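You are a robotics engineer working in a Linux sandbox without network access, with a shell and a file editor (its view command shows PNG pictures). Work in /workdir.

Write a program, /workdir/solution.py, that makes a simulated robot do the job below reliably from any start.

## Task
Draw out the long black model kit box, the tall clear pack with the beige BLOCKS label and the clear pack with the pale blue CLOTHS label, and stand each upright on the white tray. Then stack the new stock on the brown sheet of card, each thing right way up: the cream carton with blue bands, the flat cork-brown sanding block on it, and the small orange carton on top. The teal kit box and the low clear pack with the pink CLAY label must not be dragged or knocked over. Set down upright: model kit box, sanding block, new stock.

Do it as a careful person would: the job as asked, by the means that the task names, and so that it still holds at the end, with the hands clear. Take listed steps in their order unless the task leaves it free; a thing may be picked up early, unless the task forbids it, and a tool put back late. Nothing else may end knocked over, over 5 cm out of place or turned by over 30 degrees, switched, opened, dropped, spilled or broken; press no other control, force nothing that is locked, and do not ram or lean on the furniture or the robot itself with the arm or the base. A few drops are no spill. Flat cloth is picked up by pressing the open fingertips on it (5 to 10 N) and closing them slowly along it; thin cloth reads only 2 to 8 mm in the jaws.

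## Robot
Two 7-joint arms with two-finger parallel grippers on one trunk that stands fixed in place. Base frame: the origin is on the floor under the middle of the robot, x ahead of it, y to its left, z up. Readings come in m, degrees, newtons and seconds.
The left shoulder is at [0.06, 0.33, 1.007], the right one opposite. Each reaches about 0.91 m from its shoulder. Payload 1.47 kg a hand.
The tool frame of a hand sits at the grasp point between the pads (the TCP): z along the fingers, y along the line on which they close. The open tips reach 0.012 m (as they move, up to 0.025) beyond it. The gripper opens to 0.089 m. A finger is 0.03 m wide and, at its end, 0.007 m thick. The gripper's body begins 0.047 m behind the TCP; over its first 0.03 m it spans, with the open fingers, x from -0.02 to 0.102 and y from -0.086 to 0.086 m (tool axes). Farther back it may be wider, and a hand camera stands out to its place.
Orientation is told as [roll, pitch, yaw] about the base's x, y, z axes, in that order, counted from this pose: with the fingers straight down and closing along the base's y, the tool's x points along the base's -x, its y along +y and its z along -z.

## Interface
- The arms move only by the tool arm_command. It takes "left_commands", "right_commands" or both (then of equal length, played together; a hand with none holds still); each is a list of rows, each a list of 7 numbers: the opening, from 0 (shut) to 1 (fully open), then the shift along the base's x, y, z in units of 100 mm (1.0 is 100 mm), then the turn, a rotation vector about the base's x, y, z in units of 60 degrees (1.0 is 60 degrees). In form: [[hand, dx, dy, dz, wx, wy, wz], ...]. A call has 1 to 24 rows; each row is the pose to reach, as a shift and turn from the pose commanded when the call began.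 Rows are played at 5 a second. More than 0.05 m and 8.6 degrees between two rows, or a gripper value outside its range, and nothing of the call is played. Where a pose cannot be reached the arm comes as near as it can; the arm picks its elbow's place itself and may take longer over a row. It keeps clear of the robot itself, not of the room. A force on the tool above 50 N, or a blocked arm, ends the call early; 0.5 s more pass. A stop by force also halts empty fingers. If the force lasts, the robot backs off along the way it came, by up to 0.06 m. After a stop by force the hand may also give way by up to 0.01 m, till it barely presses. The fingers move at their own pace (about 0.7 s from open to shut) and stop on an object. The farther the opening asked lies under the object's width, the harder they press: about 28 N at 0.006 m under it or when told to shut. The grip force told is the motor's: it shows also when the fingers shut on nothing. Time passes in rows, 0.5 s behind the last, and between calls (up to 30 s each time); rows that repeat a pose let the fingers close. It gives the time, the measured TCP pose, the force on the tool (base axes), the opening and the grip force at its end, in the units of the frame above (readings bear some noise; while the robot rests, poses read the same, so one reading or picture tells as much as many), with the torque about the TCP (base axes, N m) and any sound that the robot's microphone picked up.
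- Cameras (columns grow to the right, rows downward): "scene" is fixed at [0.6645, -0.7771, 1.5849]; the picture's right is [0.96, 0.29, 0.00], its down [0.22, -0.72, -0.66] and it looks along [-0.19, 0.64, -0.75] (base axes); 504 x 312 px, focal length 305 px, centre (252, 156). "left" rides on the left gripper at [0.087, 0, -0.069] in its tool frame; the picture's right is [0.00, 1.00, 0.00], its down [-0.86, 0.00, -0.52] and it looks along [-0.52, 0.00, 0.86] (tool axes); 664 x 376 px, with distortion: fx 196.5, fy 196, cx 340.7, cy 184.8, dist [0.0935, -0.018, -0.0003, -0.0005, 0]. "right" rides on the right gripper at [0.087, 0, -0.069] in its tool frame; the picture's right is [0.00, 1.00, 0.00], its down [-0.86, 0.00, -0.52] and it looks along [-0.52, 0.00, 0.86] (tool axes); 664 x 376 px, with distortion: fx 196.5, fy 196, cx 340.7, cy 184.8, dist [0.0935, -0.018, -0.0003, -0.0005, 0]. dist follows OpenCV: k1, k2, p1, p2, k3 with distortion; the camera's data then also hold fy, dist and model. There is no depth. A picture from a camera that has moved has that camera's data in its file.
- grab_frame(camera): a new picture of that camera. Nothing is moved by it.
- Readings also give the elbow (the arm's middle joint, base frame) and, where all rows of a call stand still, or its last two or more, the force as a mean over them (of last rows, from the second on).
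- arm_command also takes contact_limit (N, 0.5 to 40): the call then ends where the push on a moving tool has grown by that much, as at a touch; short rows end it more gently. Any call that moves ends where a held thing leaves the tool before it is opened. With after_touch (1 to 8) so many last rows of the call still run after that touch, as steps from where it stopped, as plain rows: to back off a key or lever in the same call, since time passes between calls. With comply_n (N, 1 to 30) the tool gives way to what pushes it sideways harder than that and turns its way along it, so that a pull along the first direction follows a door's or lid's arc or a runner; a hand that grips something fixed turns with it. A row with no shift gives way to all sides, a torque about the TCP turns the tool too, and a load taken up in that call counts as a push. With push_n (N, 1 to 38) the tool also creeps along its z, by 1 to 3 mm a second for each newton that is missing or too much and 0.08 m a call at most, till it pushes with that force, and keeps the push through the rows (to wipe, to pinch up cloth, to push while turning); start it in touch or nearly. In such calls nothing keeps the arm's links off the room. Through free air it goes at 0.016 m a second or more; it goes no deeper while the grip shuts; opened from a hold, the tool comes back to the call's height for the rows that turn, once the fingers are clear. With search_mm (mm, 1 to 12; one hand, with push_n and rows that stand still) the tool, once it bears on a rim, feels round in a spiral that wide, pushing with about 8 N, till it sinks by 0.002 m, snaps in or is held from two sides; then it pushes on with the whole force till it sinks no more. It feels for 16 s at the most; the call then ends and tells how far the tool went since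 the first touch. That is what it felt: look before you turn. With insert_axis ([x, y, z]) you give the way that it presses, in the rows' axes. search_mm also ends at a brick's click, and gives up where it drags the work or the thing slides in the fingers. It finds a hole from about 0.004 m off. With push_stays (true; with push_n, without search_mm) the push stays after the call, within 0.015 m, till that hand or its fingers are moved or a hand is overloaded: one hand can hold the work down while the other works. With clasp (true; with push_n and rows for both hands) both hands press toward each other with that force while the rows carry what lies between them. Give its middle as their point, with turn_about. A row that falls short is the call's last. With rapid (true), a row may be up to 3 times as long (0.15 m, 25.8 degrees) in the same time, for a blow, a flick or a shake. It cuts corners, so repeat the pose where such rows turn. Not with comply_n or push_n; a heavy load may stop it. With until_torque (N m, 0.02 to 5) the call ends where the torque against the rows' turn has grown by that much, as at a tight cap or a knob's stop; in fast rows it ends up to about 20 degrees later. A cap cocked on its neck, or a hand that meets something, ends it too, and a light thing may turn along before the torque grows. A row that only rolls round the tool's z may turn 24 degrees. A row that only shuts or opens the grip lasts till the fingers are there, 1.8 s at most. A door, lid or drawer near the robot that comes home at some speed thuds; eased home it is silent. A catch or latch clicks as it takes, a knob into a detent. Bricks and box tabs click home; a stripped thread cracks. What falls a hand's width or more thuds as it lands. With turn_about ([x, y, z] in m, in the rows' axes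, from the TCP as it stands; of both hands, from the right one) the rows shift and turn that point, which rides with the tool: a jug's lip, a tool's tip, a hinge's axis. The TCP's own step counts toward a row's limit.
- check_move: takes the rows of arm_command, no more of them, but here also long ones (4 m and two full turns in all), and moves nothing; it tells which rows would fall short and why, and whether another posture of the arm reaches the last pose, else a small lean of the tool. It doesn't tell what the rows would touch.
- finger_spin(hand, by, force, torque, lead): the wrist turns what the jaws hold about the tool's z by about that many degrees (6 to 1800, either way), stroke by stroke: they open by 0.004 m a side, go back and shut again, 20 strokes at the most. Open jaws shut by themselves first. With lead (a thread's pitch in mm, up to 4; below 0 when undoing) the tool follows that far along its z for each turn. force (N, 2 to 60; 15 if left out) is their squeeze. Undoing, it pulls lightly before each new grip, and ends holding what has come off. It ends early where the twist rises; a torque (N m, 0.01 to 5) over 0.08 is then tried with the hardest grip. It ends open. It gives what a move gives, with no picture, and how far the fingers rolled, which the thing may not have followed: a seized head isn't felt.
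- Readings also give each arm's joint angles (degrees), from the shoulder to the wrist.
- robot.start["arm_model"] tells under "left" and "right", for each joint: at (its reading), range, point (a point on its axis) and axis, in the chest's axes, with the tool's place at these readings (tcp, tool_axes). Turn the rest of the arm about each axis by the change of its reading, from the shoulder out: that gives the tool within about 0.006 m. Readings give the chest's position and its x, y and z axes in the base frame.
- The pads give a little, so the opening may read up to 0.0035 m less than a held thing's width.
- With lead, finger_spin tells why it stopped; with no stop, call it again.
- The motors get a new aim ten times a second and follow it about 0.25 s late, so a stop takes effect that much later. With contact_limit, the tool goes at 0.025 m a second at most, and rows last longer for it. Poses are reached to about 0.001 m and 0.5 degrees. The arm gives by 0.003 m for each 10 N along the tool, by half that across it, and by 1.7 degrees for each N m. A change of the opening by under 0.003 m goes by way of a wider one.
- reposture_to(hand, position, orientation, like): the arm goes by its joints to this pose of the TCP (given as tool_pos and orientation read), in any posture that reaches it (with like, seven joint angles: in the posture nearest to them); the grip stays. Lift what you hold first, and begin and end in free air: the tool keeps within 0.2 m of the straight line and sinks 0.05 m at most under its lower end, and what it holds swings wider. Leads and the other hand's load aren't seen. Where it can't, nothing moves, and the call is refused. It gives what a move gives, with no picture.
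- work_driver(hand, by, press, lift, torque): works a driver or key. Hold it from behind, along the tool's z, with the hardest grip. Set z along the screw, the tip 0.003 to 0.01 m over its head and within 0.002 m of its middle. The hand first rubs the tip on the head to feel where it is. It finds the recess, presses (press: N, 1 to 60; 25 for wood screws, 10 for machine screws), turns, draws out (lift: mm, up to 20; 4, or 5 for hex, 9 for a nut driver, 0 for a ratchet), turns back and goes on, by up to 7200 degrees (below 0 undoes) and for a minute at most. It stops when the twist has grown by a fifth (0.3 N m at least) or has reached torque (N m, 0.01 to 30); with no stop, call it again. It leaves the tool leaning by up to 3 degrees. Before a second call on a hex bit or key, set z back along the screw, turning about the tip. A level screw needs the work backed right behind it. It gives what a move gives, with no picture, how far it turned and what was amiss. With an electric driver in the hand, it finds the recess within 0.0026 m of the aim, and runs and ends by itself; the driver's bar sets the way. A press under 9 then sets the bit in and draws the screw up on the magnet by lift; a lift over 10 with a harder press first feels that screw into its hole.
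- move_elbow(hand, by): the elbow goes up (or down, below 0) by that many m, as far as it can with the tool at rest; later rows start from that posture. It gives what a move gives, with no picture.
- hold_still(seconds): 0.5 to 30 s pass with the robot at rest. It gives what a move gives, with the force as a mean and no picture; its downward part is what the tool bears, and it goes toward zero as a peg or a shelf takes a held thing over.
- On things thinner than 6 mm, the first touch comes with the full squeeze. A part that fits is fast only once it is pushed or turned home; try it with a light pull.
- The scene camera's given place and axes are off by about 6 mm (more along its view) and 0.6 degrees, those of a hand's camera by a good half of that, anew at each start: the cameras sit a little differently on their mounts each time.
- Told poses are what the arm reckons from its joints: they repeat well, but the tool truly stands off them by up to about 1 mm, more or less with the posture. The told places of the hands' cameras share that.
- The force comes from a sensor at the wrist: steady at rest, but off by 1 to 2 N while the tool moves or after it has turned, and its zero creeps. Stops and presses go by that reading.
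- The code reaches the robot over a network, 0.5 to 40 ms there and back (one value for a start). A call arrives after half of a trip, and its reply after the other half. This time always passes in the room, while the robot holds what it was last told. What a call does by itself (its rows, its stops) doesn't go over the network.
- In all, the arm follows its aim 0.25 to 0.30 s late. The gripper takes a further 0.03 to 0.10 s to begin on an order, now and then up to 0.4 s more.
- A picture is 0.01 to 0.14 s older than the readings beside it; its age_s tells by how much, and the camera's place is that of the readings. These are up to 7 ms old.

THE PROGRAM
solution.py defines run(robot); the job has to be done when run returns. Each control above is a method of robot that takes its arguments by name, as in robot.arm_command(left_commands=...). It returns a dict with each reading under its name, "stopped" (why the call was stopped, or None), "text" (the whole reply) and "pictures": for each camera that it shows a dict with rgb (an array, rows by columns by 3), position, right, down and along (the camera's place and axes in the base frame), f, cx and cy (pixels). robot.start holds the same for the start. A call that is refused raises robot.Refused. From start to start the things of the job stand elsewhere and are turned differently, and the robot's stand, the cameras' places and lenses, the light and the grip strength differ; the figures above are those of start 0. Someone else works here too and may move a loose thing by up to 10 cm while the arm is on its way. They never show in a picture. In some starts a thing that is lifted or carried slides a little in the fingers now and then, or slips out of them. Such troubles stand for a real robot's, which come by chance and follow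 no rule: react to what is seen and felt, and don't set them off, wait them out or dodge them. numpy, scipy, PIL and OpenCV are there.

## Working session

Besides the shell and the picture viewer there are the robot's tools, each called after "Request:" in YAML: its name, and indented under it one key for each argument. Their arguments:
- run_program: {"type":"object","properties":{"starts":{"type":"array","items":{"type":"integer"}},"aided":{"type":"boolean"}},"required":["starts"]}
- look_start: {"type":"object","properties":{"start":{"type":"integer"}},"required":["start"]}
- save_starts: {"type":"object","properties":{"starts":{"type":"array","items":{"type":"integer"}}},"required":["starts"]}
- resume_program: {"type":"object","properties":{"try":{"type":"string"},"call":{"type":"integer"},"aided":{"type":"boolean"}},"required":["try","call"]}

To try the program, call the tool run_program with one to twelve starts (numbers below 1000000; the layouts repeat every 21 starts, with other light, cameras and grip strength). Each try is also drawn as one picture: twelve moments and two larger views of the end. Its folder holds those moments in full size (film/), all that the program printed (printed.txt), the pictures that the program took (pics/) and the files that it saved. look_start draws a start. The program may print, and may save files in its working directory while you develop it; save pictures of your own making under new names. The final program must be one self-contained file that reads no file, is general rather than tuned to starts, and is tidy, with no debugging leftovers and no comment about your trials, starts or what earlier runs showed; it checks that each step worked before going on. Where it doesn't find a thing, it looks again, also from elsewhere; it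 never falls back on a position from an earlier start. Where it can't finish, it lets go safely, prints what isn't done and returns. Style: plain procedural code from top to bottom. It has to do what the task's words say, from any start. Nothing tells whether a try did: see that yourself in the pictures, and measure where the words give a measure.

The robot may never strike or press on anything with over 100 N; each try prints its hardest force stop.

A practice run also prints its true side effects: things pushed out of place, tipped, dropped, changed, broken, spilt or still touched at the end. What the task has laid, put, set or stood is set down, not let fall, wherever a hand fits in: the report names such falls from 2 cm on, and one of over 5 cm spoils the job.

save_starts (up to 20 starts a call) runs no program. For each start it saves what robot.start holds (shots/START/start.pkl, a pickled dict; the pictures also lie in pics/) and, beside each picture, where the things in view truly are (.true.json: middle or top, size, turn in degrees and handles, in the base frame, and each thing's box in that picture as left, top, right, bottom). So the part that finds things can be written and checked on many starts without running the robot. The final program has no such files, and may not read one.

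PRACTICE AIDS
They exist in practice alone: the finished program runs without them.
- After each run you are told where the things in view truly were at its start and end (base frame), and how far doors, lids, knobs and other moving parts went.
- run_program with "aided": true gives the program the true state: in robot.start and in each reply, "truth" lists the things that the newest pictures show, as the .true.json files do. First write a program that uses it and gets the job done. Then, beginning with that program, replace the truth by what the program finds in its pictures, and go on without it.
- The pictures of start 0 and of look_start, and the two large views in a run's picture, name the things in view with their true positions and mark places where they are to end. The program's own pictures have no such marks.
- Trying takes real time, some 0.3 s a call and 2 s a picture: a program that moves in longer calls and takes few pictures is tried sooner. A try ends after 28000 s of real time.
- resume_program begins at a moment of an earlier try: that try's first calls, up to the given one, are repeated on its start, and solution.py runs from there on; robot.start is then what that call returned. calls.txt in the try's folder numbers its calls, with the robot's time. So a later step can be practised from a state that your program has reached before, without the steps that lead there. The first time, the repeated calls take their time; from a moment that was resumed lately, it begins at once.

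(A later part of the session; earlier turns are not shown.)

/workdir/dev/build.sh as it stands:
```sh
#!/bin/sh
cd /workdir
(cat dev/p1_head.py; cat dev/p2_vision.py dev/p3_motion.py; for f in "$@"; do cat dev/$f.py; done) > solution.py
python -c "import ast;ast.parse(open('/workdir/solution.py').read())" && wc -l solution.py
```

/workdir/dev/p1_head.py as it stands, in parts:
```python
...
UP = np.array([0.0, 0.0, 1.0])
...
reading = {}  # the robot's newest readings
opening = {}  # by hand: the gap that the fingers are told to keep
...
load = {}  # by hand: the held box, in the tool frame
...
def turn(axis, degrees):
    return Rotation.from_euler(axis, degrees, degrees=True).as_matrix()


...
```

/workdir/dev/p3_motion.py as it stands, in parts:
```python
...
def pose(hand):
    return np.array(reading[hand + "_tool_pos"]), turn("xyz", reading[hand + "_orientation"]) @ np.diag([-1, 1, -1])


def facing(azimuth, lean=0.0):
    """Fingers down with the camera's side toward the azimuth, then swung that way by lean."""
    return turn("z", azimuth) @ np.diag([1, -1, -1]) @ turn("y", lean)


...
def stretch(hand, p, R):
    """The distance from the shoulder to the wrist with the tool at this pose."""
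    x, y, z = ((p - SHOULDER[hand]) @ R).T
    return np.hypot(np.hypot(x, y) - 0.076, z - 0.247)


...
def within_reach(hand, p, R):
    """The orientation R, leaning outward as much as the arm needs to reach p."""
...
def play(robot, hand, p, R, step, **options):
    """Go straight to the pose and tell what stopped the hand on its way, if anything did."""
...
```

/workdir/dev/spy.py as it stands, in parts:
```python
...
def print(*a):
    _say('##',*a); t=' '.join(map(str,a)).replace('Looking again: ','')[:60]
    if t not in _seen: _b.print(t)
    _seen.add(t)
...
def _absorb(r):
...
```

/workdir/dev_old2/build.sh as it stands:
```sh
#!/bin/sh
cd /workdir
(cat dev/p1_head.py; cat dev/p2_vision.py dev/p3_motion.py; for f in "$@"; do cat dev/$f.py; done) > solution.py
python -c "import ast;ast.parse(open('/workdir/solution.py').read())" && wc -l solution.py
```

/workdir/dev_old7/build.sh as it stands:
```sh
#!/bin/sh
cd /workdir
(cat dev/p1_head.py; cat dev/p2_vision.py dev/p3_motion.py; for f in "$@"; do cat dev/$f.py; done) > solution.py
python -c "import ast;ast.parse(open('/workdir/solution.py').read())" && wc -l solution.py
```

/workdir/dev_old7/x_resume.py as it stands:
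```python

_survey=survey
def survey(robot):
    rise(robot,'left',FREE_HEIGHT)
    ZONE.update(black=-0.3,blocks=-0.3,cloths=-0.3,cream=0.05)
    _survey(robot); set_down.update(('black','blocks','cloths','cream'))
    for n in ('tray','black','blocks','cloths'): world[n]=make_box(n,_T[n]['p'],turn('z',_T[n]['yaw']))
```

```bash
cd /workdir && grep -v "^      G \|^      V \|^      W \| shot " runs/044_start403/log.txt | grep -m1 -B22 -A22 "fell short" | cut -c1-290; echo ------; grep -v "^      G \| shot " runs/044_start405/log.txt | grep -m1 -B44 -A14 "slipped" | cut -c1-200
```

```text
    179 337.8 l [0.46, 0.231, 1.0699] [0.2, 18.3, -152.7] F [-0.3, 0.8, -0.1] [-0.09, -0.05, -0.04] g 0.0821 0.1 
advance cork
 grasp cork
    181 340.5 l [0.5013, 0.3895, 1.0608] [0.1, 54.9, -174.7] F [-0.4, 0.5, -0.1] [-0.04, -0.06, -0.07] g 0.0821 0.0 
    182 342.0 l [0.5015, 0.389, 0.965] [-0.1, 55.0, -175.3] F [-0.1, 0.4, -0.1] [-0.03, -0.02, -0.05] g 0.0821 0.0 
    184 343.0 l [0.5012, 0.3885, 0.9448] [0.0, 54.9, -174.8] F [-0.3, 0.2, -0.1] [-0.01, -0.04, -0.03] g 0.0821 0.1 
    185 347.6 l [0.5015, 0.3894, 0.8695] [-0.1, 54.9, -175.4] F [0.1, 0.4, -0.1] [-0.04, 0.01, -0.04] g 0.0821 0.0 
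    187 348.7 l [0.5015, 0.3894, 0.8697] [-0.1, 55.0, -175.3] F [0.4, 0.2, 0.5] [-0.04, 0.01, -0.04] g 0.0619 4.4 
      T cork [0.52, 0.391, 0.855] 21.0 90
    188 349.6 l [0.5015, 0.3894, 0.8698] [-0.1, 55.0, -175.3] F [0.3, 0.4, 0.4] [-0.04, 0.02, -0.04] g 0.0619 18.0 
      T cork [0.52, 0.391, 0.855] 9.0 90
 set_aside
      R [0.52, 0.39, 0.815] [[-1.0, -0.09, -0.0], [0.09, -1.0, -0.0], [0.0, 0.0, 1.0]]
  put_down
    189 351.4 l [0.5012, 0.3894, 0.8769] [0.0, 54.9, -175.3] F [0.0, 0.3, -0.4] [-0.04, 0.0, -0.04] g 0.0619 18.4 
      T cork [0.52, 0.391, 0.863] -149.0 90 inhand [-1.0, -0.0, 23.0] est [-2.0, 0.0, 23.0]
    190 353.8 l [0.5011, 0.3892, 1.075] [-0.2, 55.2, -175.4] F [0.0, 0.6, -0.5] [-0.04, -0.01, -0.07] g 0.0619 17.9 
      T cork [0.52, 0.391, 1.06] 12.0 90 inhand [-1.0, -0.0, 24.0] est [-2.0, 0.0, 23.0]
    191 356.2 l [0.5232, 0.3913, 1.0744] [-0.3, 0.7, -174.9] F [0.1, 0.2, -0.6] [-0.04, 0.0, 0.0] g 0.0619 17.0  ('left hand out of reach, approached as far as the arm can', 'row 9 (row 9: joint 6 at its end (1 is at the shoulder); short by 0.003 m and 8.0 degrees)')
      T cork [0.522, 0.391, 1.051] -175.0 144 inhand [-2.0, 0.0, 23.0] est [-2.0, 0.0, 23.0]
    192 357.1 l [0.5228, 0.39, 1.074] [-0.3, -0.4, -174.9] F [0.1, 0.1, -0.3] [-0.02, 0.01, 0.01] g 0.0619 18.5  ('left hand out of reach, approached as far as the arm can', 'row 1 (row 1: joint 1, 6 at its end (1 is at the shoulder); short by 0.003 m and 7.0 degrees)')
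      T cork [0.521, 0.39, 1.05] -175.0 145 inhand [-2.0, -0.0, 24.0] est [-2.0, 0.0, 23.0]
## Looking again: the left hand fell short of its goal
 review
    193 357.8 l [0.5226, 0.3897, 1.076] [-0.3, -0.5, -174.9] F [-0.2, 0.4, -0.7] [-0.05, -0.03, 0.0] g 0.0619 18.3  ('left hand out of reach, approached as far as the arm can', 'row 1 (row 1: joint 1, 6 at its end (1 is at the shoulder); short by 0.015 m and 0.0 degrees)')
      T cork [0.521, 0.39, 1.052] -175.0 145 inhand [-1.0, -0.0, 24.0] est [-2.0, 0.0, 23.0]
    194 358.6 l [0.5212, 0.3897, 1.0785] [-0.5, 0.0, -174.9] F [-0.1, 0.2, -0.1] [-0.04, -0.01, 0.0] g 0.0619 18.0  ('left hand out of reach, approached as far as the arm can', 'row 1 (row 1: joint 1, 6 at its end (1 is at the shoulder); short by 0.015 m and 0.0 degrees)')
      T cork [0.52, 0.39, 1.055] -175.0 145 inhand [-1.0, -0.0, 24.0] est [-2.0, 0.0, 23.0]
## Looking again: the left hand fell short of its goal
 review
    195 359.4 l [0.52, 0.3898, 1.0804] [-0.1, 0.2, -174.8] F [0.2, 0.2, -0.4] [-0.03, 0.03, 0.0] g 0.0619 17.9  ('left hand out of reach, approached as far as the arm can', 'row 1 (row 1: joint 1, 6 at its end (1 is at the shoulder); short by 0.022 m and 0.0 degrees)')
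      T cork [0.519, 0.39, 1.057] -175.0 145 inhand [-1.0, -0.0, 23.0] est [-2.0, 0.0, 23.0]
    196 360.1 l [0.5202, 0.3897, 1.0827] [-0.3, 0.7, -174.9] F [0.1, 0.2, -0.2] [-0.03, 0.02, 0.01] g 0.0619 18.2  ('left hand out of reach, approached as far as the arm can', 'row 1 (row 1: joint 1, 6 at its end (1 is at the shoulder); short by 0.021 m and 0.0 degrees)')
      T cork [0.519, 0.39, 1.059] -175.0 144 inhand [-1.0, -0.0, 24.0] est [-2.0, 0.0, 23.0]
## Looking again: the left hand fell short of its goal
 review
    197 360.9 l [0.5192, 0.3892, 1.0849] [-0.3, 0.7, -174.8] F [0.5, 0.1, -0.7] [-0.02, 0.06, 0.01] g 0.0619 18.3  ('left hand out of reach, approached as far as the arm can', 'row 1 (row 1: joint 1, 6 at its end (1 is at the shoulder); short by 0.02 m and 0.0 degrees)')
      T cork [0.518, 0.389, 1.061] -175.0 144 inhand [-2.0, 0.0, 24.0] est [-2.0, 0.0, 23.0]
    198 361.6 l [0.5192, 0.3893, 1.086] [-0.6, 1.1, -174.9] F [0.1, 0.2, -0.5] [-0.02, 0.0, 0.01] g 0.0619 17.7  ('left hand out of reach, approached as far as the arm can', 'row 1 (row 1: joint 1, 6 at its end (1 is at the shoulder); short by 0.02 m and 0.0 degrees)')
## Looking again: the left hand fell short of its goal
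 review
    199 362.3 l [0.5176, 0.3884, 1.0886] [-0.5, 1.1, -174.9] F [-0.2, 0.1, -0.2] [-0.02, -0.03, 0.0] g 0.0619 18.3  ('left hand out of reach, approached as far as the arm can', 'row 1 (row 1: joint 1, 6 at its end (1 is at the shoulder); short by 0.019 m and 0.0 degrees)')
      T cork [0.517, 0.389, 1.065] -175.0 144 inhand [-1.0, -0.0, 24.0] est [-2.0, 0.0, 23.0]
    200 363.1 l [0.517, 0.3894, 1.0912] [-0.5, 1.0, -174.9] F [0.0, 0.0, -0.5] [-0.01, 0.02, 0.01] g 0.0619 17.8  ('left hand out of reach, approached as far as the arm can', 'row 1 (row 1: joint 1, 6 at its end (1 is at the shoulder); short by 0.017 m and 0.0 degrees)')
      T cork [0.516, 0.389, 1.067] -175.0 144 inhand [-1.0, 1.0, 24.0] est [-2.0, 0.0, 23.0]
------
      V search tray tray 0.87 [0, -1, 1] 0.1
      V search card card 0.96 [1, 0, 0] -0.3
      W survey ('teal', [0, -1, 1], 0.1) ('black', [0, 0, 0], -0.0) ('blocks', [0, 1, 0], 0.4) ('cloths', [0, 1, 0], 0.0) ('clay', [0, -2, 1], -0.1) ('cream', [0, -1, 0], 0.5) ('cork', [1, -1, 0], 0.1
advance black
 grasp black
    19 69.6 r [0.4032, 0.0726, 1.0601] [-0.2, 0.0, 179.9] F [0.0, -1.0, 1.0] [0.16, -0.02, 0.0] g 0.0888 0.1 
    20 70.6 r [0.4028, 0.0717, 1.0349] [-0.2, 0.1, 179.9] F [0.5, -1.1, 0.6] [0.17, 0.06, 0.0] g 0.0888 0.2 
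      V sought_near black black 0.8 [1, -1, 0] -0.3
      V sought_near teal teal 0.98 [0, -1, 1] -0.0
      V sought_near blocks blocks 0.45 [0, -2, 0] 0.2
      V sought_near cloths cloths 0.48 [0, -2, 0] 0.6
    22 72.2 r [0.4031, 0.0721, 1.0144] [0.3, -0.1, 179.9] F [0.2, -0.9, 0.7] [0.15, 0.02, 0.0] g 0.0888 0.1 
    23 76.6 r [0.403, 0.0712, 0.947] [-0.2, 0.0, -179.6] F [-0.3, 0.1, 0.1] [-0.01, -0.04, 0.0] g 0.0888 0.1 
    24 78.3 r [0.4029, 0.0715, 0.9472] [-0.2, 0.0, -179.6] F [-0.2, -0.1, 0.3] [0.02, 0.01, 0.03] g 0.0755 5.2 
    25 79.3 r [0.4027, 0.0714, 0.9474] [-0.2, -0.1, -179.5] F [0.4, 0.1, 0.2] [0.03, -0.32, -0.09] g 0.0751 25.5 
 draw_out
    26 80.3 r [0.4023, 0.0715, 0.9483] [-0.2, -0.3, -179.6] F [-0.4, -0.4, -2.0] [0.08, 0.1, -0.01] g 0.0751 25.4 
      T black [0.519, 0.071, 0.893] 0.0 0 inhand [117.0, 2.0, 55.0] est [117.0, -0.0, 55.0]
    27 83.3 r [0.3156, 0.07, 0.9518] [-0.1, 0.2, -179.6] F [-0.2, 0.2, -3.1] [-0.04, 0.37, 0.0] g 0.0751 25.9 
      T black [0.433, 0.07, 0.897] 0.0 0 inhand [117.0, 1.0, 55.0] est [117.0, -0.0, 55.0]
  lower
    28 84.7 r [0.3157, 0.0717, 0.946] [-0.2, 0.7, -179.7] F [0.1, -0.5, -2.3] [0.13, 0.27, -0.01] g 0.0751 25.6 stopped in row 4 (right hand): the force on the tool changed by as much as 
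      T black [0.434, 0.071, 0.892] 0.0 1 inhand [118.0, 2.0, 55.0] est [117.0, -0.0, 55.0]
  release
    29 85.7 r [0.316, 0.0712, 0.9458] [-0.3, 0.2, -179.7] F [-0.4, -0.5, -0.2] [0.08, -0.05, 0.0] g 0.0888 0.0 
    30 87.7 r [0.3161, 0.0706, 1.0354] [-0.3, 0.3, -179.8] F [0.0, 0.1, -0.1] [-0.01, 0.01, -0.01] g 0.0888 0.0 
      V sought_near black black 0.83 [0, 1, 0] 0.9
advance black
 grasp black
    32 89.0 r [0.3161, 0.0702, 1.06] [-0.3, 0.3, -179.8] F [0.1, -0.4, -0.3] [0.08, 0.01, -0.01] g 0.0888 0.1 
    33 90.4 r [0.4087, 0.0715, 1.0594] [0.3, -0.2, -179.1] F [0.0, -0.3, -0.2] [0.06, 0.01, -0.02] g 0.0888 0.0 
    34 91.4 r [0.4071, 0.0718, 1.0352] [-0.2, 0.0, -179.1] F [0.5, -0.5, -0.3] [0.08, 0.08, -0.01] g 0.0888 0.1 
      V sought_near black black 0.65 [-8, 0, 0] 0.2
      V sought_near teal teal 0.97 [-1, 0, 1] 0.1
      V sought_near blocks blocks 0.44 [-1, 2, 0] 0.0
      V sought_near cloths cloths 0.48 [0, -1, 0] 0.4
    36 93.6 r [0.4093, 0.0711, 1.0149] [0.1, -0.1, -179.0] F [-0.1, -0.5, -0.3] [0.09, 0.0, 0.0] g 0.0888 0.1 
    37 98.0 r [0.4077, 0.0708, 0.9447] [0.1, -0.1, -179.5] F [-0.1, 0.1, 0.0] [-0.02, -0.02, -0.01] g 0.0888 0.0 
    38 99.6 r [0.4075, 0.0713, 0.9449] [0.1, -0.1, -179.5] F [0.0, 0.2, 0.1] [-0.01, 0.02, -0.03] g 0.0755 5.7 
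    39 100.6 r [0.4075, 0.0712, 0.9451] [0.1, -0.1, -179.4] F [-0.3, -0.1, 0.7] [-0.03, 0.0, -0.01] g 0.0751 25.6 
      P [0.56, -0.325, 0.892] [1.0, 0.0, 0.0] load ([27.0, 0.0, 53.0], [0.0, 0.0, -1.0])
 put_down tray
    40 102.7 r [0.4078, 0.0705, 1.0136] [-0.2, 12.4, -179.6] F [-0.7, -0.1, 2.2] [0.0, -0.04, -0.01] g 0.0 22.8 
      T black [0.342, 0.074, 0.876] 0.0 16 inhand [-94.0, -4.0, 120.0] est [27.0, 0.0, 53.0]
## Looking again: the black kit box slipped out of the fingers
 review
    41 103.9 r [0.4075, 0.0711, 1.0595] [0.0, 12.1, -179.6] F [-0.1, 0.2, 0.2] [-0.03, -0.02, -0.01] g 0.0888 0.1 
      T black [0.297, 0.077, 0.823] 0.0 52
    42 105.5 r [0.3139, 0.1722, 1.0694] [0.0, 17.8, -175.1] F [-0.2, 0.3, 0.3] [-0.05, -0.03, -0.02] g 0.0888 0.2 
    44 107.2 r [0.4055, 0.0493, 1.0703] [-0.1, 18.3, -154.9] F [0.0, -0.1, 0.5] [0.0, 0.02, 0.0] g 0.0888 0.1 
    46 109.0 r [0.4401, -0.0997, 1.0695] [-0.1, 18.1, -134.8] F [-0.2, 0.0, 0.0] [-0.02, -0.03, -0.01] g 0.0888 0.0 
      V search black black 0.22 [19, 164, 15] -89.8
      V sought_near teal teal 0.81 [-1, 2, 1] 0.5
      V sought_near blocks blocks 0.71 [0, 0, 0] -0.5
      V sought_near cloths cloths 0.8 [0, 0, 0] -0.2
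      V sought_near card card 0.7 [0, 1, 0] 0.1
      V search black black 0.22 [19, 164, 15] -89.8
      W review ('teal', [0, -1, 1], 0.1) ('blocks', [0, 0, 0], -0.5) ('cloths', [0, 0, 0], -0.2) ('clay', [0, -2, 1], -0.1) ('cream', [0, -1, 0], 0.5) ('cork', [1, -1, 0], 0.1) ('orange', [1, 0, 1], -
search_bench
```

View /workdir/runs/044_start405/film.png

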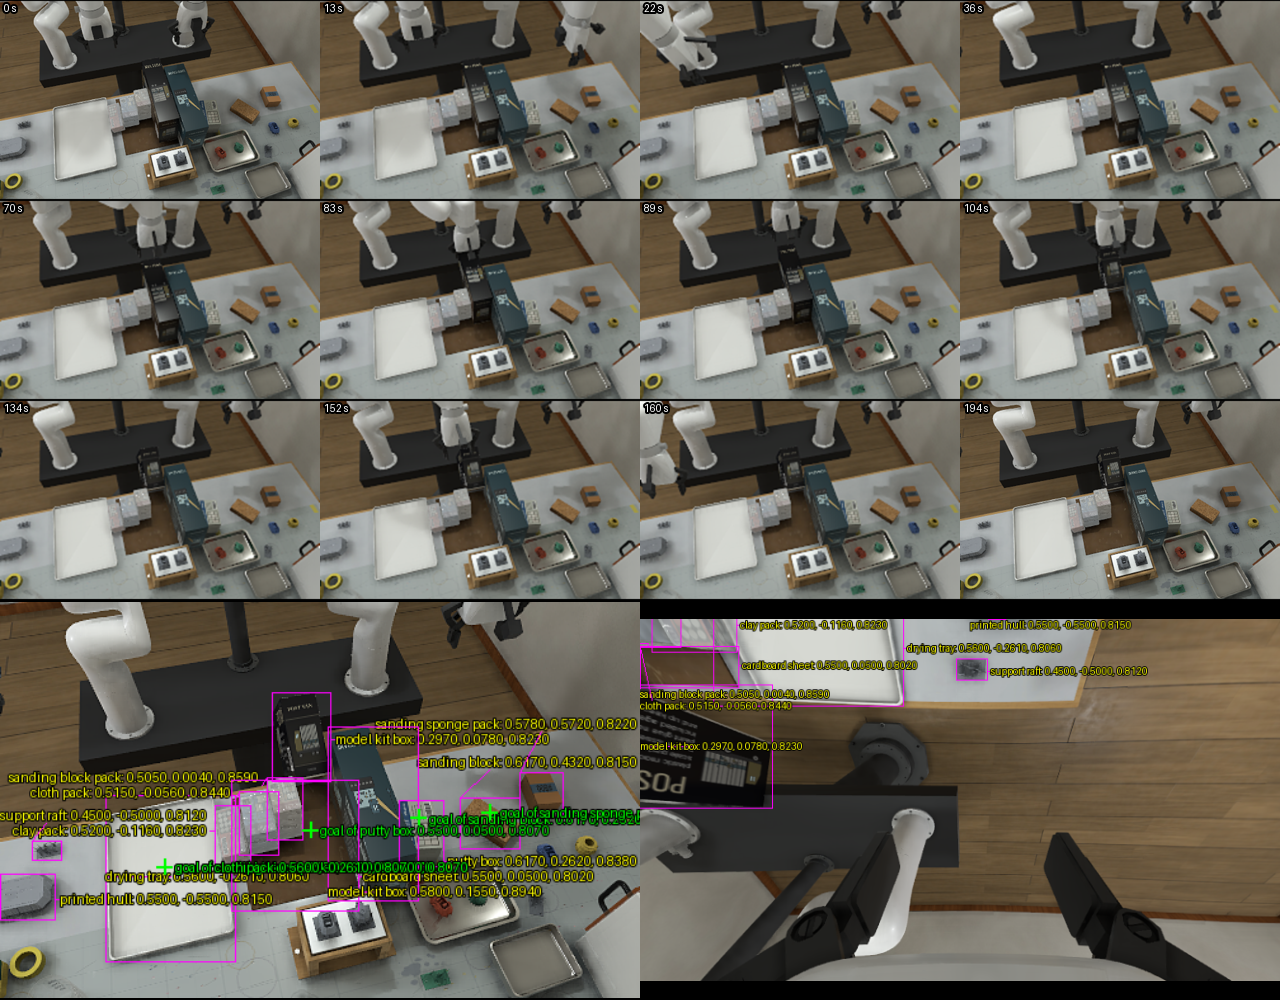

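```bash
cd /workdir && for f in $(grep -l "black kit box slipped" runs/*/printed.txt); do d=$(dirname $f); echo "$d n=$(cat $d/log.txt 2>/dev/null | grep -c 'black kit box slipped')/$(grep -c 'black kit box slipped' $f) $(grep -c 'job is done' $f) $(grep -o 'DROP[^ ]*' $f | head -2 | tr '\n' ' ')"; done; ls runs | wc -l; cat dev/dropk.py dev/x_resume.py dev/x_lift.py; tail -n +36 runs/044_start405/calls.txt | head -8 | cut -c1-250
```

```text
runs/016_start223 n=0/1 1 
runs/016_start224 n=0/1 1 
runs/017_start218 n=1/1 0 
runs/018_start134 n=1/1 1 DROP3:black:[0.443, DROP2:cloths:[0.455, 
runs/018_start135 n=1/1 0 DROP1:black:[0.286, 
runs/018_start136 n=1/1 1 DROP2:black:[0.411, DROP2:blocks:[0.455, 
runs/018_start137 n=1/1 1 DROP1:black:[0.483, DROP2:blocks:[0.556, 
runs/018_start139 n=1/1 0 DROP1:black:[0.264, 
runs/018_start142 n=1/1 1 DROP2:black:[0.486, DROP2:blocks:[0.654, 
runs/020_start243 n=0/1 0 
runs/020_start247 n=0/1 1 
runs/028_start240 n=1/1 1 DROP2:black:[0.517, 
runs/028_start241 n=1/1 1 DROP4:black:[0.411, 
runs/028_start242 n=1/1 1 DROP4:black:[0.552, 
runs/028_start244 n=1/1 1 DROP4:black:[0.442, 
runs/028_start245 n=1/1 1 DROP3:black:[0.561, 
runs/028_start247 n=1/1 1 DROP2:black:[0.5, 
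runs/044_start405 n=1/1 0 
211

_dropped=set(); _rng=np.random.default_rng()
_old=_Spy.__getattr__; _count={}; _when={'black':int(_rng.choice([1,2,2,3,4,4]))}
def _ga(s,m):
    f=_old(s,m)
    def g(**k):
        if m=='arm_command':
            h='left' if 'left_commands' in k else 'right'; rows=k[h+'_commands']
            if h in load and any(t.startswith('put_down') for t in _stack):
                n=load[h]['name']; _count[n]=_count.get(n,0)+1
                if _count[n]==_when.get(n):
                    at=min(int(_rng.uniform(0.3,1)*len(rows)),len(rows)-1)
                    w=min(1,(reading[h+'_finger_gap']+0.008)/FULL_GAP)
                    k[h+'_commands']=[r if i<at else [w]+r[1:] for i,r in enumerate(rows[:at+5])]
                    r=f(**k); t=_T.get(n); _ev.append(f"DROP{_count[n]}:{n}:{t['p'].tolist()}:tilt{t['tilt']}"); return r
        return f(**k)
    return g
_Spy.__getattr__=_ga

_survey=survey
def survey(robot):
    rise(robot,'right',FREE_HEIGHT); park(robot,'right')
    ZONE.update(black=-0.3)
    _survey(robot); set_down.update(('black',)); fallen.add('blocks'); world.pop('blocks',None)
    for n in ('tray','black'): world[n]=make_box(n,_T[n]['p'],turn('z',_T[n]['yaw']))
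    review(robot,'right',np.array([.505,-.04,.9]))

TILT=11
def _run(robot):
    reading.update(robot.start); h='right'; opening[h]=0
    _absorb(robot.r.grab_frame(camera='scene')) if 'black' not in _T else 0
    p,R=pose(h); b0=_T['black']['p']; c0=_T['card']['p']; t0=_T['teal']['p']
    st=play(robot,h,p+(.065+np.random.default_rng().uniform(0,.004))*UP,turn('y',-TILT)@R,.025)
    _b.print(st,pose(h)[0],_T['black'])
    opening[h]=FULL_GAP if st else 0
    move(robot,h,p+.12*UP,R); move(robot,h,p+.12*UP,R)
    _b.print((_T['black']['p']-b0).round(3),_T['black']['tilt'],'card',round(np.linalg.norm(_T['card']['p']-c0)*1000),'teal',round(np.linalg.norm(_T['teal']['p']-t0)*1000))
    _ev.clear()
36 93.6 s arm_command
37 98.0 s arm_command
38 99.6 s arm_command
39 100.6 s arm_command
40 102.7 s arm_command
41 103.9 s arm_command
42 105.5 s arm_command
43 105.6 s grab_frame
```

```bash
cd /workdir && grep -v "^      G \| shot \|^      V" runs/017_start218/log.txt | grep -m1 -B7 -A4 "black kit box slipped" | cut -c1-220; for d in runs/019* runs/02[1-7]_*; do echo "== $d $(head -c 420 $d/printed.txt | tr '\n' ' ')"; grep -m3 "^    [0-9]\|T black" $d/log.txt 2>/dev/null | cut -c1-170; done | head -90; ls runs/021*
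```

```text
    37 97.4 r [0.3504, -0.0272, 0.9466] [0.1, 0.3, 179.6] F [0.0, -0.3, -0.1] [0.05, 0.0, 0.0] g 0.0887 0.1 
    38 98.9 r [0.3506, -0.0277, 0.9468] [0.0, 0.3, -180.0] F [-0.2, -1.0, 2.6] [0.0, 0.02, 0.0] g 0.076 5.6 
    39 99.9 r [0.3505, -0.0275, 0.9471] [0.1, 0.2, 180.0] F [0.0, -0.8, 0.9] [0.0, 0.06, 0.0] g 0.0752 24.4 
      P [0.507, -0.424, 0.892] [1.0, 0.0, 0.0] load ([32.0, 0.0, 55.0], [0.0, 0.0, -1.0])
 put_down tray
    40 102.0 r [0.35, -0.027, 1.0875] [-0.1, 0.7, -179.9] F [-0.1, -0.2, 1.7] [0.03, 0.0, -0.02] g 0.0 20.3 stopped in row 8 (right hand): the held thing left the tool; the commanded 
      T black [0.264, -0.026, 0.854] 0.0 34 inhand [-89.0, -1.0, 232.0] est [32.0, 0.0, 55.0]
## Looking again: the black kit box slipped out of the fingers
 review
    41 103.8 r [0.2137, 0.0746, 1.0673] [0.1, 17.6, -175.0] F [0.1, -0.5, -0.3] [0.06, 0.0, 0.03] g 0.0 20.0 
    43 105.6 r [0.3049, -0.0486, 1.0703] [-0.1, 18.3, -154.8] F [0.1, -0.1, -0.1] [0.01, 0.01, 0.01] g 0.0 19.8 
    45 107.3 r [0.341, -0.1965, 1.07] [0.1, 17.9, -135.4] F [0.1, 0.1, 0.0] [-0.03, 0.02, -0.01] g 0.0 19.9 
== runs/019_start135 0.05 0 held -0.053 ends -0.073 0 0.05 6 held -0.056 ends -0.239 36 EV black~49mm@ black~65mm@ black~68mm@ black~22mm@ black~62mm@ black~222mm@ | calls 43 real 96 
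    1 1.0 l [0.4154, 0.2051, 1.0599] [0.0, -0.1, 0.0] F [-0.2, 0.0, 0.2] [0.01, -0.04, 0.0] g 0.0889 0.0 
    2 6.4 l [0.383, 0.4025, 1.125] [0.0, -0.2, 165.8] F [0.5, -0.7, -0.2] [0.1, 0.07, 0.03] g 0.0889 0.0 
    3 7.5 l [0.3797, 0.4201, 1.1298] [0.1, 0.3, 179.7] F [0.0, -0.6, 0.1] [0.08, 0.0, 0.03] g 0.0889 0.0 
== runs/019_start137 0.05 0 held -0.051 ends -0.073 0 0.05 6 held -0.059 ends -0.291 147 EV black~49mm@ black~68mm@ black~71mm@ black~24mm@ black~60mm@ black~245mm@ thud@41 black~641mm@ | calls 42 real 97 
    1 5.4 l [0.3795, 0.3961, 1.1256] [0.1, 0.2, 165.8] F [1.2, 0.0, -0.4] [-0.02, 0.16, 0.0] g 0.0888 0.0 
    2 6.6 l [0.3797, 0.4211, 1.1294] [0.0, -0.3, 180.0] F [1.5, -0.1, -0.3] [-0.01, 0.22, 0.0] g 0.0888 0.1 
    3 12.0 r [0.4491, -0.0559, 1.1182] [0.1, -0.1, -172.5] F [-0.3, 0.0, -0.3] [0.03, -0.06, 0.01] g 0.0888 0.0 
== runs/021_start135 0.087 20 held -0.071 ends -0.065 0 teal [0.58  0.055 0.894] 0.0 0.087 15 held -0.049 ends -0.036 0 teal [0.59  0.061 0.894] -2.0 0.087 10 held -0.079 ends -0.072 0 teal [0.59  0.061 0.894] -2.0 EV black~87mm@ black~83mm@ black~82mm@ blocks~8mm@ cloths~6mm@ black~29mm@ blocks~16mm@ cloths~12mm@ card~16mm@ teal~12mm@ black~22mm@ black~80mm@ black~80mm@ black~51mm@ black~73mm@ black~75mm@ black~14mm@ | calls 66 real 143
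    1 1.0 l [0.4157, 0.2051, 1.0604] [0.0, -0.1, 0.0] F [-0.2, 0.0, 0.3] [0.0, -0.03, 0.0] g 0.0889 0.0 
    2 6.4 l [0.3828, 0.4025, 1.1242] [0.0, 0.0, 165.5] F [0.3, -0.5, -0.2] [0.08, 0.04, 0.03] g 0.0889 0.0 
    3 7.5 l [0.3796, 0.42, 1.1298] [0.1, 0.0, -179.7] F [0.0, -0.5, 0.1] [0.07, 0.0, 0.03] g 0.0889 0.0 
    1 5.4 l [0.3795, 0.3961, 1.1256] [0.1, 0.2, 165.8] F [1.2, 0.0, -0.4] [-0.02, 0.16, 0.0] g 0.0888 0.0 
    2 6.6 l [0.3794, 0.4204, 1.1297] [0.0, -0.2, 179.9] F [1.4, 0.0, -0.3] [-0.03, 0.2, 0.0] g 0.0888 0.1 
    3 12.0 r [0.4491, -0.056, 1.1179] [0.1, 0.1, -172.5] F [-0.3, 0.1, -0.5] [0.0, -0.06, 0.01] g 0.0888 0.1 
    1 5.4 l [0.3752, 0.4044, 1.1313] [0.1, 0.0, 165.6] F [8.5, 1.6, -5.4] [-0.25, 1.28, 0.0] g 0.0887 0.0 
    2 6.5 l [0.3804, 0.4202, 1.1296] [-0.1, 0.0, -179.9] F [8.2, 1.2, -5.4] [-0.19, 1.23, 0.01] g 0.0887 0.0 
    3 11.9 r [0.4487, -0.0595, 1.1166] [-0.1, -0.2, -165.7] F [0.4, -1.2, 0.6] [0.15, 0.1, -0.05] g 0.0887 0.1 
== runs/022_start135 8  -0.08 ends -0.072 0 card 0 teal 0 8  -0.081 ends -0.075 0 card 0 teal 0 5  -0.085 ends -0.237 39 card 1 teal 0 EV | calls 62 real 138 
    1 1.0 l [0.4154, 0.2051, 1.0599] [0.0, -0.1, 0.0] F [-0.2, 0.0, 0.2] [0.01, -0.04, 0.0] g 0.0889 0.0 
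    2 6.4 l [0.383, 0.4025, 1.125] [0.0, -0.2, 165.8] F [0.5, -0.7, -0.2] [0.1, 0.07, 0.03] g 0.0889 0.0 
    3 7.5 l [0.3798, 0.4199, 1.1297] [0.2, 0.4, 179.8] F [-0.4, -0.6, -0.2] [0.08, -0.07, 0.03] g 0.0889 0.0 
== runs/022_start137 8  -0.081 ends -0.074 0 card 0 teal 0 8  -0.081 ends -0.076 0 card 0 teal 2 5  -0.088 ends -0.39 68 card 0 teal 6 EV | calls 61 real 139 
    1 5.4 l [0.3792, 0.3962, 1.1255] [0.0, 0.0, 165.8] F [1.3, 0.1, -0.3] [-0.03, 0.18, 0.0] g 0.0888 0.0 
    2 6.6 l [0.3802, 0.4206, 1.1303] [0.0, 0.0, 179.9] F [1.3, 0.0, -0.3] [-0.02, 0.19, 0.0] g 0.0888 0.1 
    3 12.0 r [0.4492, -0.0554, 1.1179] [0.1, -0.1, -172.6] F [-0.3, 0.1, -0.4] [0.02, -0.06, 0.01] g 0.0888 0.0 
== runs/022_start243 8  -0.08 ends -0.074 0 card 0 teal 0 8  -0.078 ends -0.072 0 card 0 teal 0 5  -0.07 ends -0.091 0 card 0 teal 6 5  -0.089 ends -0.234 42 card 1 teal 21 EV | calls 81 real 187 
    1 5.4 l [0.3753, 0.4045, 1.1308] [-0.3, -0.2, 165.7] F [8.3, 1.6, -5.4] [-0.24, 1.25, 0.01] g 0.0887 0.0 
    2 6.5 l [0.3798, 0.4202, 1.1304] [0.1, 0.4, 180.0] F [8.2, 1.1, -5.3] [-0.18, 1.23, 0.01] g 0.0887 0.0 
    3 11.9 r [0.4488, -0.0596, 1.1164] [0.0, -0.2, -165.6] F [0.4, -1.1, 0.6] [0.15, 0.11, -0.05] g 0.0887 0.1 
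== runs/023_start243 stopped in row 4 (right hand): the held thing left the tool; the commanded pose is now the measured one [0.4021 0.021  1.0116] {'p': array([0.427, 0.021, 0.892]), 'yaw': 0.0, 'tilt': 0} [-0.005  0.     0.   ] 0 card 0 teal 0 EV | calls 3 real 7 
    1 101.8 r [0.4021, 0.021, 1.0116] [0.0, 0.2, -179.9] F [0.2, -0.2, -0.2] [0.04, 0.02, 0.0] g 0.0 22.2 stopped in row 4 (right hand): the held thing left the tool; the
      T black [0.427, 0.021, 0.892] 0.0 0
    2 103.0 r [0.4022, 0.0212, 1.0676] [0.0, 0.3, -179.9] F [0.2, -0.5, 0.1] [0.08, 0.02, -0.01] g 0.0887 0.1 
== runs/024_start243 t: 101.9 left_tool_pos: [0.3802, 0.4205, 1.1298] left_orientation: [-0.1, 0.1, -180.0] left_ft_force: [8.2, 1.6, -5.1] left_ft_torque: [-0.25, 1.23, 0.0] left_finger_gap: 0.0887 left_finger_force: 0.0 left_joint angles: [6.7, -28.1, -15.9, 115.4, -7.5, 91.7, -7.6] left_elbow: [-0.0311, 0.3549, 1.2889] right_tool_pos: [0.402, 0.0208, 1.0125] right_orientation: [0.0, 0.0, 180.0] right_ft_force: [0.2 {'p': array([0.376,
    1 hold_still t: 103.4
== runs/025_start243 stopped in row 4 (right hand): the held thing left the tool; the commanded pose is now the measured one [0.4018 0.0205 1.0134] {'p': array([0.429, 0.022, 0.892]), 'yaw': 0.0, 'tilt': 0} [-0.003  0.001  0.   ] 0 card 0 teal 0 EV | calls 3 real 5 
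    1 101.8 r [0.4018, 0.0205, 1.0134] [-0.1, 11.0, -180.0] F [0.2, -0.3, -0.1] [0.04, 0.02, 0.0] g 0.0 20.9 stopped in row 4 (right hand): the held thing left the tool; 
      T black [0.429, 0.022, 0.892] 0.0 0
    2 103.0 r [0.4027, 0.0205, 1.0673] [-0.2, 0.1, -179.9] F [0.2, -0.7, 0.5] [0.1, 0.03, -0.01] g 0.0887 0.0 
== runs/026_start243 stopped in row 4 (right hand): the held thing left the tool; the commanded pose is now the measured one [0.4018 0.0208 1.0153] {'p': array([0.429, 0.019, 0.892]), 'yaw': 0.0, 'tilt': 0} [-0.003 -0.002  0.   ] 0 card 0 teal 0 EV | calls 3 real 6 
    1 101.8 r [0.4018, 0.0208, 1.0153] [-0.2, 11.2, -180.0] F [0.1, -0.2, -0.1] [0.04, 0.02, 0.01] g 0.0 22.0 stopped in row 4 (right hand): the held thing left the tool;
      T black [0.429, 0.019, 0.892] 0.0 0
    2 103.0 r [0.4021, 0.0213, 1.0677] [-0.2, 0.3, -180.0] F [0.2, -0.6, 0.1] [0.08, 0.02, -0.01] g 0.0887 0.0 
== runs/027_start218 stopped in row 4 (right hand): the held thing left the tool; the commanded pose is now the measured one [ 0.3506 -0.0279  1.0113] {'p': array([ 0.379, -0.029,  0.892]), 'yaw': 1.0, 'tilt': 0} [-0.005 -0.001  0.   ] 0 card 0 teal 0 EV | calls 3 real 8 
    1 102.0 r [0.3506, -0.0279, 1.0113] [0.0, 11.4, 179.8] F [0.0, -0.1, -0.1] [0.01, 0.0, 0.0] g 0.0 21.6 stopped in row 4 (right hand): the held thing left the tool; th
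      T black [0.379, -0.029, 0.892] 1.0 0
    2 103.2 r [0.3502, -0.0278, 1.067] [-0.1, -0.1, 179.9] F [0.0, -0.1, 0.1] [0.0, 0.0, -0.01] g 0.0887 0.1 
runs/021_start135:
calls.txt
film
film.png
log.txt
pics
printed.txt
shots.pkl
solution.py

runs/021_start137:
calls.txt
film
film.png
log.txt
pics
printed.txt
shots.pkl
solution.py

runs/021_start243:
calls.txt
film
film.png
log.txt
pics
printed.txt
shots.pkl
solution.py
```

```bash
cd /workdir && cat > dev/x_lift.py <<'E'

def _run(robot):
    reading.update(robot.start); h='right'; opening[h]=0
    _absorb(robot.r.grab_frame(camera='scene')) if 'black' not in _T else 0
    p,R=pose(h); b0=_T['black']['p']
    def show(st): _b.print(reading['t'],bool(st),round((pose(h)[0]-p)[2]*1000),((_T['black']['p']-b0)*1000).round(),_T['black']['tilt'],reading[h+'_finger_gap'],reading[h+'_ft_force'])
    for k in (1,2,3):
        show(play(robot,h,p+.068*k/3*UP,turn('y',-4*k)@R,.025))
    show(play(robot,h,p+.068*UP,turn('y',-12)@R,.025))
    _ev.clear()
E
dev/build.sh spy x_lift
```

```text
1577 solution.py
```

Request:
resume_program:
  try: "044_start405"
  call: 39
  aided: true

```text
start 405: the program ran to its end; ended at 105 s after 4 calls; force stops 0; side effects: kit tender is still touched; picture: runs/045_start405/film.png
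truly, at the start (base frame, m): model kit box middle [0.52, 0.072, 0.892], turned -90.0 degrees; drying tray middle [0.56, -0.261, 0.806], turned 0.0 degrees; sanding block pack middle [0.505, 0.004, 0.859], turned -90.0 degrees; cloth pack middle [0.515, -0.056, 0.844], turned -90.0 degrees; putty box middle [0.617, 0.262, 0.838], turned 169.0 degrees; cardboard sheet middle [0.55, 0.05, 0.802], turned 0.0 degrees; sanding block middle [0.617, 0.432, 0.815], turned 35.0 degrees; sanding sponge pack middle [0.578, 0.572, 0.822], turned -98.0 degrees; model kit box middle [0.58, 0.155, 0.894], turned -90.0 degrees; clay pack middle [0.52, -0.115, 0.823], turned 0.0 degrees; turret print middle [0.79, 0.082, 0.921], turned -90.0 degrees
truly, at the end (base frame, m): model kit box middle [0.433, 0.07, 0.916], turned -91.0 degrees; drying tray middle [0.56, -0.261, 0.806], turned 0.0 degrees; sanding block pack middle [0.505, 0.0, 0.859], turned -91.0 degrees; cloth pack middle [0.515, -0.057, 0.844], turned -91.0 degrees; putty box middle [0.617, 0.262, 0.838], turned 169.0 degrees; cardboard sheet middle [0.55, 0.05, 0.802], turned 0.0 degrees; sanding block middle [0.617, 0.432, 0.815], turned 35.0 degrees; sanding sponge pack middle [0.578, 0.572, 0.822], turned -98.0 degrees; model kit box middle [0.58, 0.155, 0.894], turned -90.0 degrees; clay pack middle [0.52, -0.116, 0.823], turned 0.0 degrees; turret print middle [0.79, 0.082, 0.921], turned -90.0 degrees; cockpit print middle [0.79, 0.02, 0.918], turned -90.0 degrees; loaded build plate middle [0.79, 0.05, 0.856], turned -90.0 degrees
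truly, parts that move: curing chamber door turns from 0 (shut) to 115 (open) degrees: 0 at the start, 0 to 0 on the way, 0 at the end
101.6 False 22 [ 3. -1. 24.] 4 0.0751 [-0.3, -1.2, -3.0]
102.6 False 46 [-6.  0.  0.] 0 0.0759 [-2.2, -0.7, 0.8]
103.6 False 67 [ 1. -3. 23.] 3 0.0759 [-0.1, -0.3, -2.9]
104.6 False 68 [-1. -1. 24.] 4 0.0759 [0.1, 0.0, -3.2]
EV | calls 4 real 10
```

```bash
cd /workdir && cat > dev/x_lift.py <<'E'

def _run(robot):
    reading.update(robot.start); h='right'; opening[h]=_GAP
    _absorb(robot.r.grab_frame(camera='scene')) if 'black' not in _T else 0
    p,R=pose(h); b0=_T['black']['p']
    def show(st): _b.print(reading['t'],bool(st),round((pose(h)[0]-p)[2]*1000),((_T['black']['p']-b0)*1000).round(),_T['black']['tilt'],reading[h+'_finger_gap'],reading[h+'_finger_force'],reading[h+'_ft_force'])
    show(play(robot,h,p+.068*UP,turn('y',-_TILT)@R,_STEP))
    _ev.clear()
_GAP,_TILT,_STEP=0,12,.025
E
dev/build.sh spy x_lift
```

```text
1576 solution.py
```

Request:
resume_program:
  try: "044_start405"
  call: 39
  aided: true

```text
start 405: the program ran to its end; ended at 103 s after 1 calls; force stops 0; side effects: kit tender is still touched; model kit box was let fall 5 cm into its place; picture: runs/046_start405/film.png
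truly, at the start (base frame, m): model kit box middle [0.52, 0.072, 0.892], turned -90.0 degrees; drying tray middle [0.56, -0.261, 0.806], turned 0.0 degrees; sanding block pack middle [0.505, 0.004, 0.859], turned -90.0 degrees; cloth pack middle [0.515, -0.056, 0.844], turned -90.0 degrees; putty box middle [0.617, 0.262, 0.838], turned 169.0 degrees; cardboard sheet middle [0.55, 0.05, 0.802], turned 0.0 degrees; sanding block middle [0.617, 0.432, 0.815], turned 35.0 degrees; sanding sponge pack middle [0.578, 0.572, 0.822], turned -98.0 degrees; model kit box middle [0.58, 0.155, 0.894], turned -90.0 degrees; clay pack middle [0.52, -0.115, 0.823], turned 0.0 degrees; turret print middle [0.79, 0.082, 0.921], turned -90.0 degrees
truly, at the end (base frame, m): model kit box middle [0.383, 0.069, 0.888], turned -89.0 degrees; drying tray middle [0.56, -0.261, 0.806], turned 0.0 degrees; sanding block pack middle [0.504, 0.002, 0.859], turned -88.0 degrees; cloth pack middle [0.515, -0.056, 0.844], turned -90.0 degrees; putty box middle [0.617, 0.262, 0.838], turned 169.0 degrees; cardboard sheet middle [0.55, 0.05, 0.802], turned 0.0 degrees; sanding block middle [0.617, 0.432, 0.815], turned 35.0 degrees; sanding sponge pack middle [0.578, 0.572, 0.822], turned -98.0 degrees; model kit box middle [0.58, 0.155, 0.894], turned -90.0 degrees; clay pack middle [0.52, -0.116, 0.823], turned 0.0 degrees; turret print middle [0.79, 0.082, 0.921], turned -90.0 degrees; cockpit print middle [0.79, 0.02, 0.918], turned -90.0 degrees; loaded build plate middle [0.79, 0.05, 0.856], turned -90.0 degrees
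102.8 True 68 [-51.  -2.  -4.] 16 0.0 22.7 [-0.2, -0.4, 0.6]
EV | calls 1 real 5
```

```bash
cd /workdir && echo "_GAP,_TILT,_STEP=0.068,12,.025" >> solution.py
```

```text
(no output)
```

Request:
resume_program:
  try: "044_start405"
  call: 39
  aided: true

```text
start 405: the program ran to its end; ended at 103 s after 1 calls; force stops 0; side effects: kit tender is still touched; kit tender was dropped, not set down; model kit box was let fall 6 cm into its place; picture: runs/047_start405/film.png
truly, at the start (base frame, m): model kit box middle [0.52, 0.072, 0.892], turned -90.0 degrees; drying tray middle [0.56, -0.261, 0.806], turned 0.0 degrees; sanding block pack middle [0.505, 0.004, 0.859], turned -90.0 degrees; cloth pack middle [0.515, -0.056, 0.844], turned -90.0 degrees; putty box middle [0.617, 0.262, 0.838], turned 169.0 degrees; cardboard sheet middle [0.55, 0.05, 0.802], turned 0.0 degrees; sanding block middle [0.617, 0.432, 0.815], turned 35.0 degrees; sanding sponge pack middle [0.578, 0.572, 0.822], turned -98.0 degrees; model kit box middle [0.58, 0.155, 0.894], turned -90.0 degrees; clay pack middle [0.52, -0.115, 0.823], turned 0.0 degrees; turret print middle [0.79, 0.082, 0.921], turned -90.0 degrees
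truly, at the end (base frame, m): model kit box middle [0.335, 0.066, 0.873], turned -87.0 degrees; drying tray middle [0.56, -0.261, 0.806], turned 0.0 degrees; sanding block pack middle [0.504, 0.002, 0.859], turned -88.0 degrees; cloth pack middle [0.515, -0.056, 0.844], turned -90.0 degrees; putty box middle [0.617, 0.262, 0.838], turned 169.0 degrees; cardboard sheet middle [0.55, 0.05, 0.802], turned 0.0 degrees; sanding block middle [0.617, 0.432, 0.815], turned 35.0 degrees; sanding sponge pack middle [0.578, 0.572, 0.822], turned -98.0 degrees; model kit box middle [0.58, 0.155, 0.894], turned -90.0 degrees; clay pack middle [0.52, -0.116, 0.823], turned 0.0 degrees; turret print middle [0.79, 0.082, 0.921], turned -90.0 degrees; cockpit print middle [0.79, 0.02, 0.918], turned -90.0 degrees; loaded build plate middle [0.79, 0.05, 0.856], turned -90.0 degrees
102.8 True 69 [-99.  -5. -19.] 20 0.0684 0.1 [-0.9, -0.8, 1.3]
EV | calls 1 real 5
```

```bash
cd /workdir && echo "_GAP,_TILT,_STEP=0,8,.025" >> solution.py
```

```text
(no output)
```

Request:
resume_program:
  try: "044_start405"
  call: 39
  aided: true

```text
start 405: the program ran to its end; ended at 103 s after 1 calls; force stops 0; side effects: kit tender is still touched; picture: runs/048_start405/film.png
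truly, at the start (base frame, m): model kit box middle [0.52, 0.072, 0.892], turned -90.0 degrees; drying tray middle [0.56, -0.261, 0.806], turned 0.0 degrees; sanding block pack middle [0.505, 0.004, 0.859], turned -90.0 degrees; cloth pack middle [0.515, -0.056, 0.844], turned -90.0 degrees; putty box middle [0.617, 0.262, 0.838], turned 169.0 degrees; cardboard sheet middle [0.55, 0.05, 0.802], turned 0.0 degrees; sanding block middle [0.617, 0.432, 0.815], turned 35.0 degrees; sanding sponge pack middle [0.578, 0.572, 0.822], turned -98.0 degrees; model kit box middle [0.58, 0.155, 0.894], turned -90.0 degrees; clay pack middle [0.52, -0.115, 0.823], turned 0.0 degrees; turret print middle [0.79, 0.082, 0.921], turned -90.0 degrees
truly, at the end (base frame, m): model kit box middle [0.348, 0.076, 0.878], turned -91.0 degrees; drying tray middle [0.56, -0.261, 0.806], turned 0.0 degrees; sanding block pack middle [0.505, 0.004, 0.859], turned -90.0 degrees; cloth pack middle [0.515, -0.056, 0.844], turned -90.0 degrees; putty box middle [0.617, 0.262, 0.838], turned 169.0 degrees; cardboard sheet middle [0.55, 0.05, 0.802], turned 0.0 degrees; sanding block middle [0.617, 0.432, 0.815], turned 35.0 degrees; sanding sponge pack middle [0.578, 0.572, 0.822], turned -98.0 degrees; model kit box middle [0.58, 0.155, 0.894], turned -90.0 degrees; clay pack middle [0.52, -0.115, 0.823], turned 0.0 degrees; turret print middle [0.79, 0.082, 0.921], turned -90.0 degrees; cockpit print middle [0.79, 0.02, 0.918], turned -90.0 degrees; loaded build plate middle [0.79, 0.05, 0.856], turned -90.0 degrees
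102.8 True 68 [-86.   5. -14.] 16 0.0 21.6 [-0.9, -0.1, 1.1]
EV | calls 1 real 5
```

```bash
cd /workdir && echo "_GAP,_TILT,_STEP=0,0,.025" >> solution.py
```

```text
(no output)
```

Request:
resume_program:
  try: "044_start405"
  call: 39
  aided: true

```text
start 405: the program ran to its end; ended at 103 s after 1 calls; force stops 0; side effects: kit tender is still touched; kit tender was dropped, not set down; model kit box was let fall 6 cm into its place; picture: runs/049_start405/film.png
truly, at the start (base frame, m): model kit box middle [0.52, 0.072, 0.892], turned -90.0 degrees; drying tray middle [0.56, -0.261, 0.806], turned 0.0 degrees; sanding block pack middle [0.505, 0.004, 0.859], turned -90.0 degrees; cloth pack middle [0.515, -0.056, 0.844], turned -90.0 degrees; putty box middle [0.617, 0.262, 0.838], turned 169.0 degrees; cardboard sheet middle [0.55, 0.05, 0.802], turned 0.0 degrees; sanding block middle [0.617, 0.432, 0.815], turned 35.0 degrees; sanding sponge pack middle [0.578, 0.572, 0.822], turned -98.0 degrees; model kit box middle [0.58, 0.155, 0.894], turned -90.0 degrees; clay pack middle [0.52, -0.115, 0.823], turned 0.0 degrees; turret print middle [0.79, 0.082, 0.921], turned -90.0 degrees
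truly, at the end (base frame, m): model kit box middle [0.352, 0.071, 0.879], turned -88.0 degrees; drying tray middle [0.56, -0.261, 0.806], turned 0.0 degrees; sanding block pack middle [0.505, 0.004, 0.859], turned -90.0 degrees; cloth pack middle [0.515, -0.056, 0.844], turned -90.0 degrees; putty box middle [0.617, 0.262, 0.838], turned 169.0 degrees; cardboard sheet middle [0.55, 0.05, 0.802], turned 0.0 degrees; sanding block middle [0.617, 0.432, 0.815], turned 35.0 degrees; sanding sponge pack middle [0.578, 0.572, 0.822], turned -98.0 degrees; model kit box middle [0.58, 0.155, 0.894], turned -90.0 degrees; clay pack middle [0.52, -0.115, 0.823], turned 0.0 degrees; turret print middle [0.79, 0.082, 0.921], turned -90.0 degrees; cockpit print middle [0.79, 0.02, 0.918], turned -90.0 degrees; loaded build plate middle [0.79, 0.05, 0.856], turned -90.0 degrees
102.9 True 70 [-82.   0. -13.] 16 0.0 22.0 [-0.8, -1.0, 2.9]
EV | calls 1 real 6
```

```bash
cd /workdir && cat > dev/x_stuck2.py <<'E'

def _run(robot):
    reading.update(robot.start); h='left'; opening[h]=.057
    def show(t=''): _b.print(t,pose(h)[0],reading[h+'_orientation'],reading[h+'_joint angles'],reading[h+'_elbow'],round(stretch(h,*pose(h)),3))
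    show(); p,R=pose(h); G=facing(5,-35); q=np.array([.53,.39,1.075]); W=within_reach(h,q,G); _b.print(W[:,2].round(2))
    play(robot,h,q,W,.025); show('goal')
    reading.update(robot.move_elbow(hand=h,by=.08)); show('elbow')
    play(robot,h,q,W,.025); show('goal')
    play(robot,h,q-.16*UP,G,.025); show('down')
    _ev.clear()
E
dev/build.sh spy x_stuck2; python - <<'E'
import pickle,glob
s=pickle.load(open(sorted(glob.glob('/workdir/shots/*/start.pkl'))[0],'rb'))
m=s['arm_model']['left']; print(m)
E
cat dev/telbow.py | head -40
```

```text
1577 solution.py
{'at': [59.23, -22.91, -21.08, 120.62, -8.14, 80.98, -139.07], 'range': [[-175.0, 175.0], [-116.0, 118.0], [-175.0, 175.0], [-3.0, 181.0], [-175.0, 175.0], [-95.0, 178.0], [-175.0, 175.0]], 'point': [[0.06, 0.33, 0.0], [0.06, 0.33, 0.0], [0.0016, 0.428, 0.2699], [0.041, 0.3989, 0.289], [0.3127, 0.1776, 0.3111], [0.3127, 0.1776, 0.3111], [0.3701, 0.1277, 0.2141]], 'axis': [[0.0, 0.0, -1.0], [0.8592, 0.5116, 0.0], [0.1992, -0.3345, -0.9211], [0.6322, 0.7621, -0.14], [-0.7458, 0.6475, 0.1565], [0.6555, 0.7552, -0.0002], [0.0, 0.0003, 1.0]], 'slides': [False, False, False, False, False, False, False], 'tcp': [0.3701, 0.1277, 0.0643], 'tool_axes': [[-1.0, 0.0006, 0.0], [0.0006, 1.0, -0.0003], [0.0, -0.0003, -1.0]]}
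import pickle,glob,sys,numpy as np
for d in sorted(glob.glob(sys.argv[1])):
    S=pickle.load(open(d+'/shots.pkl','rb'))
    if len(sys.argv)>2:
        for s in S:
            h=s['cam']; r=s['read']; print(s['n'],s['tag'][:34].ljust(34),h[0],np.round(r[h+'_tool_pos'],2),np.round(r[h+'_orientation']),r[h+'_elbow'],np.round(r[h+'_joint angles']).astype(int))
    else:
        o=[]
        for h in('left','right'):
            L=[(s['read'][h+'_elbow'][2],s['tag'][-22:]) for s in S if s['cam']==h]
            o.append(min(L))
        print(d[5:],o)
```

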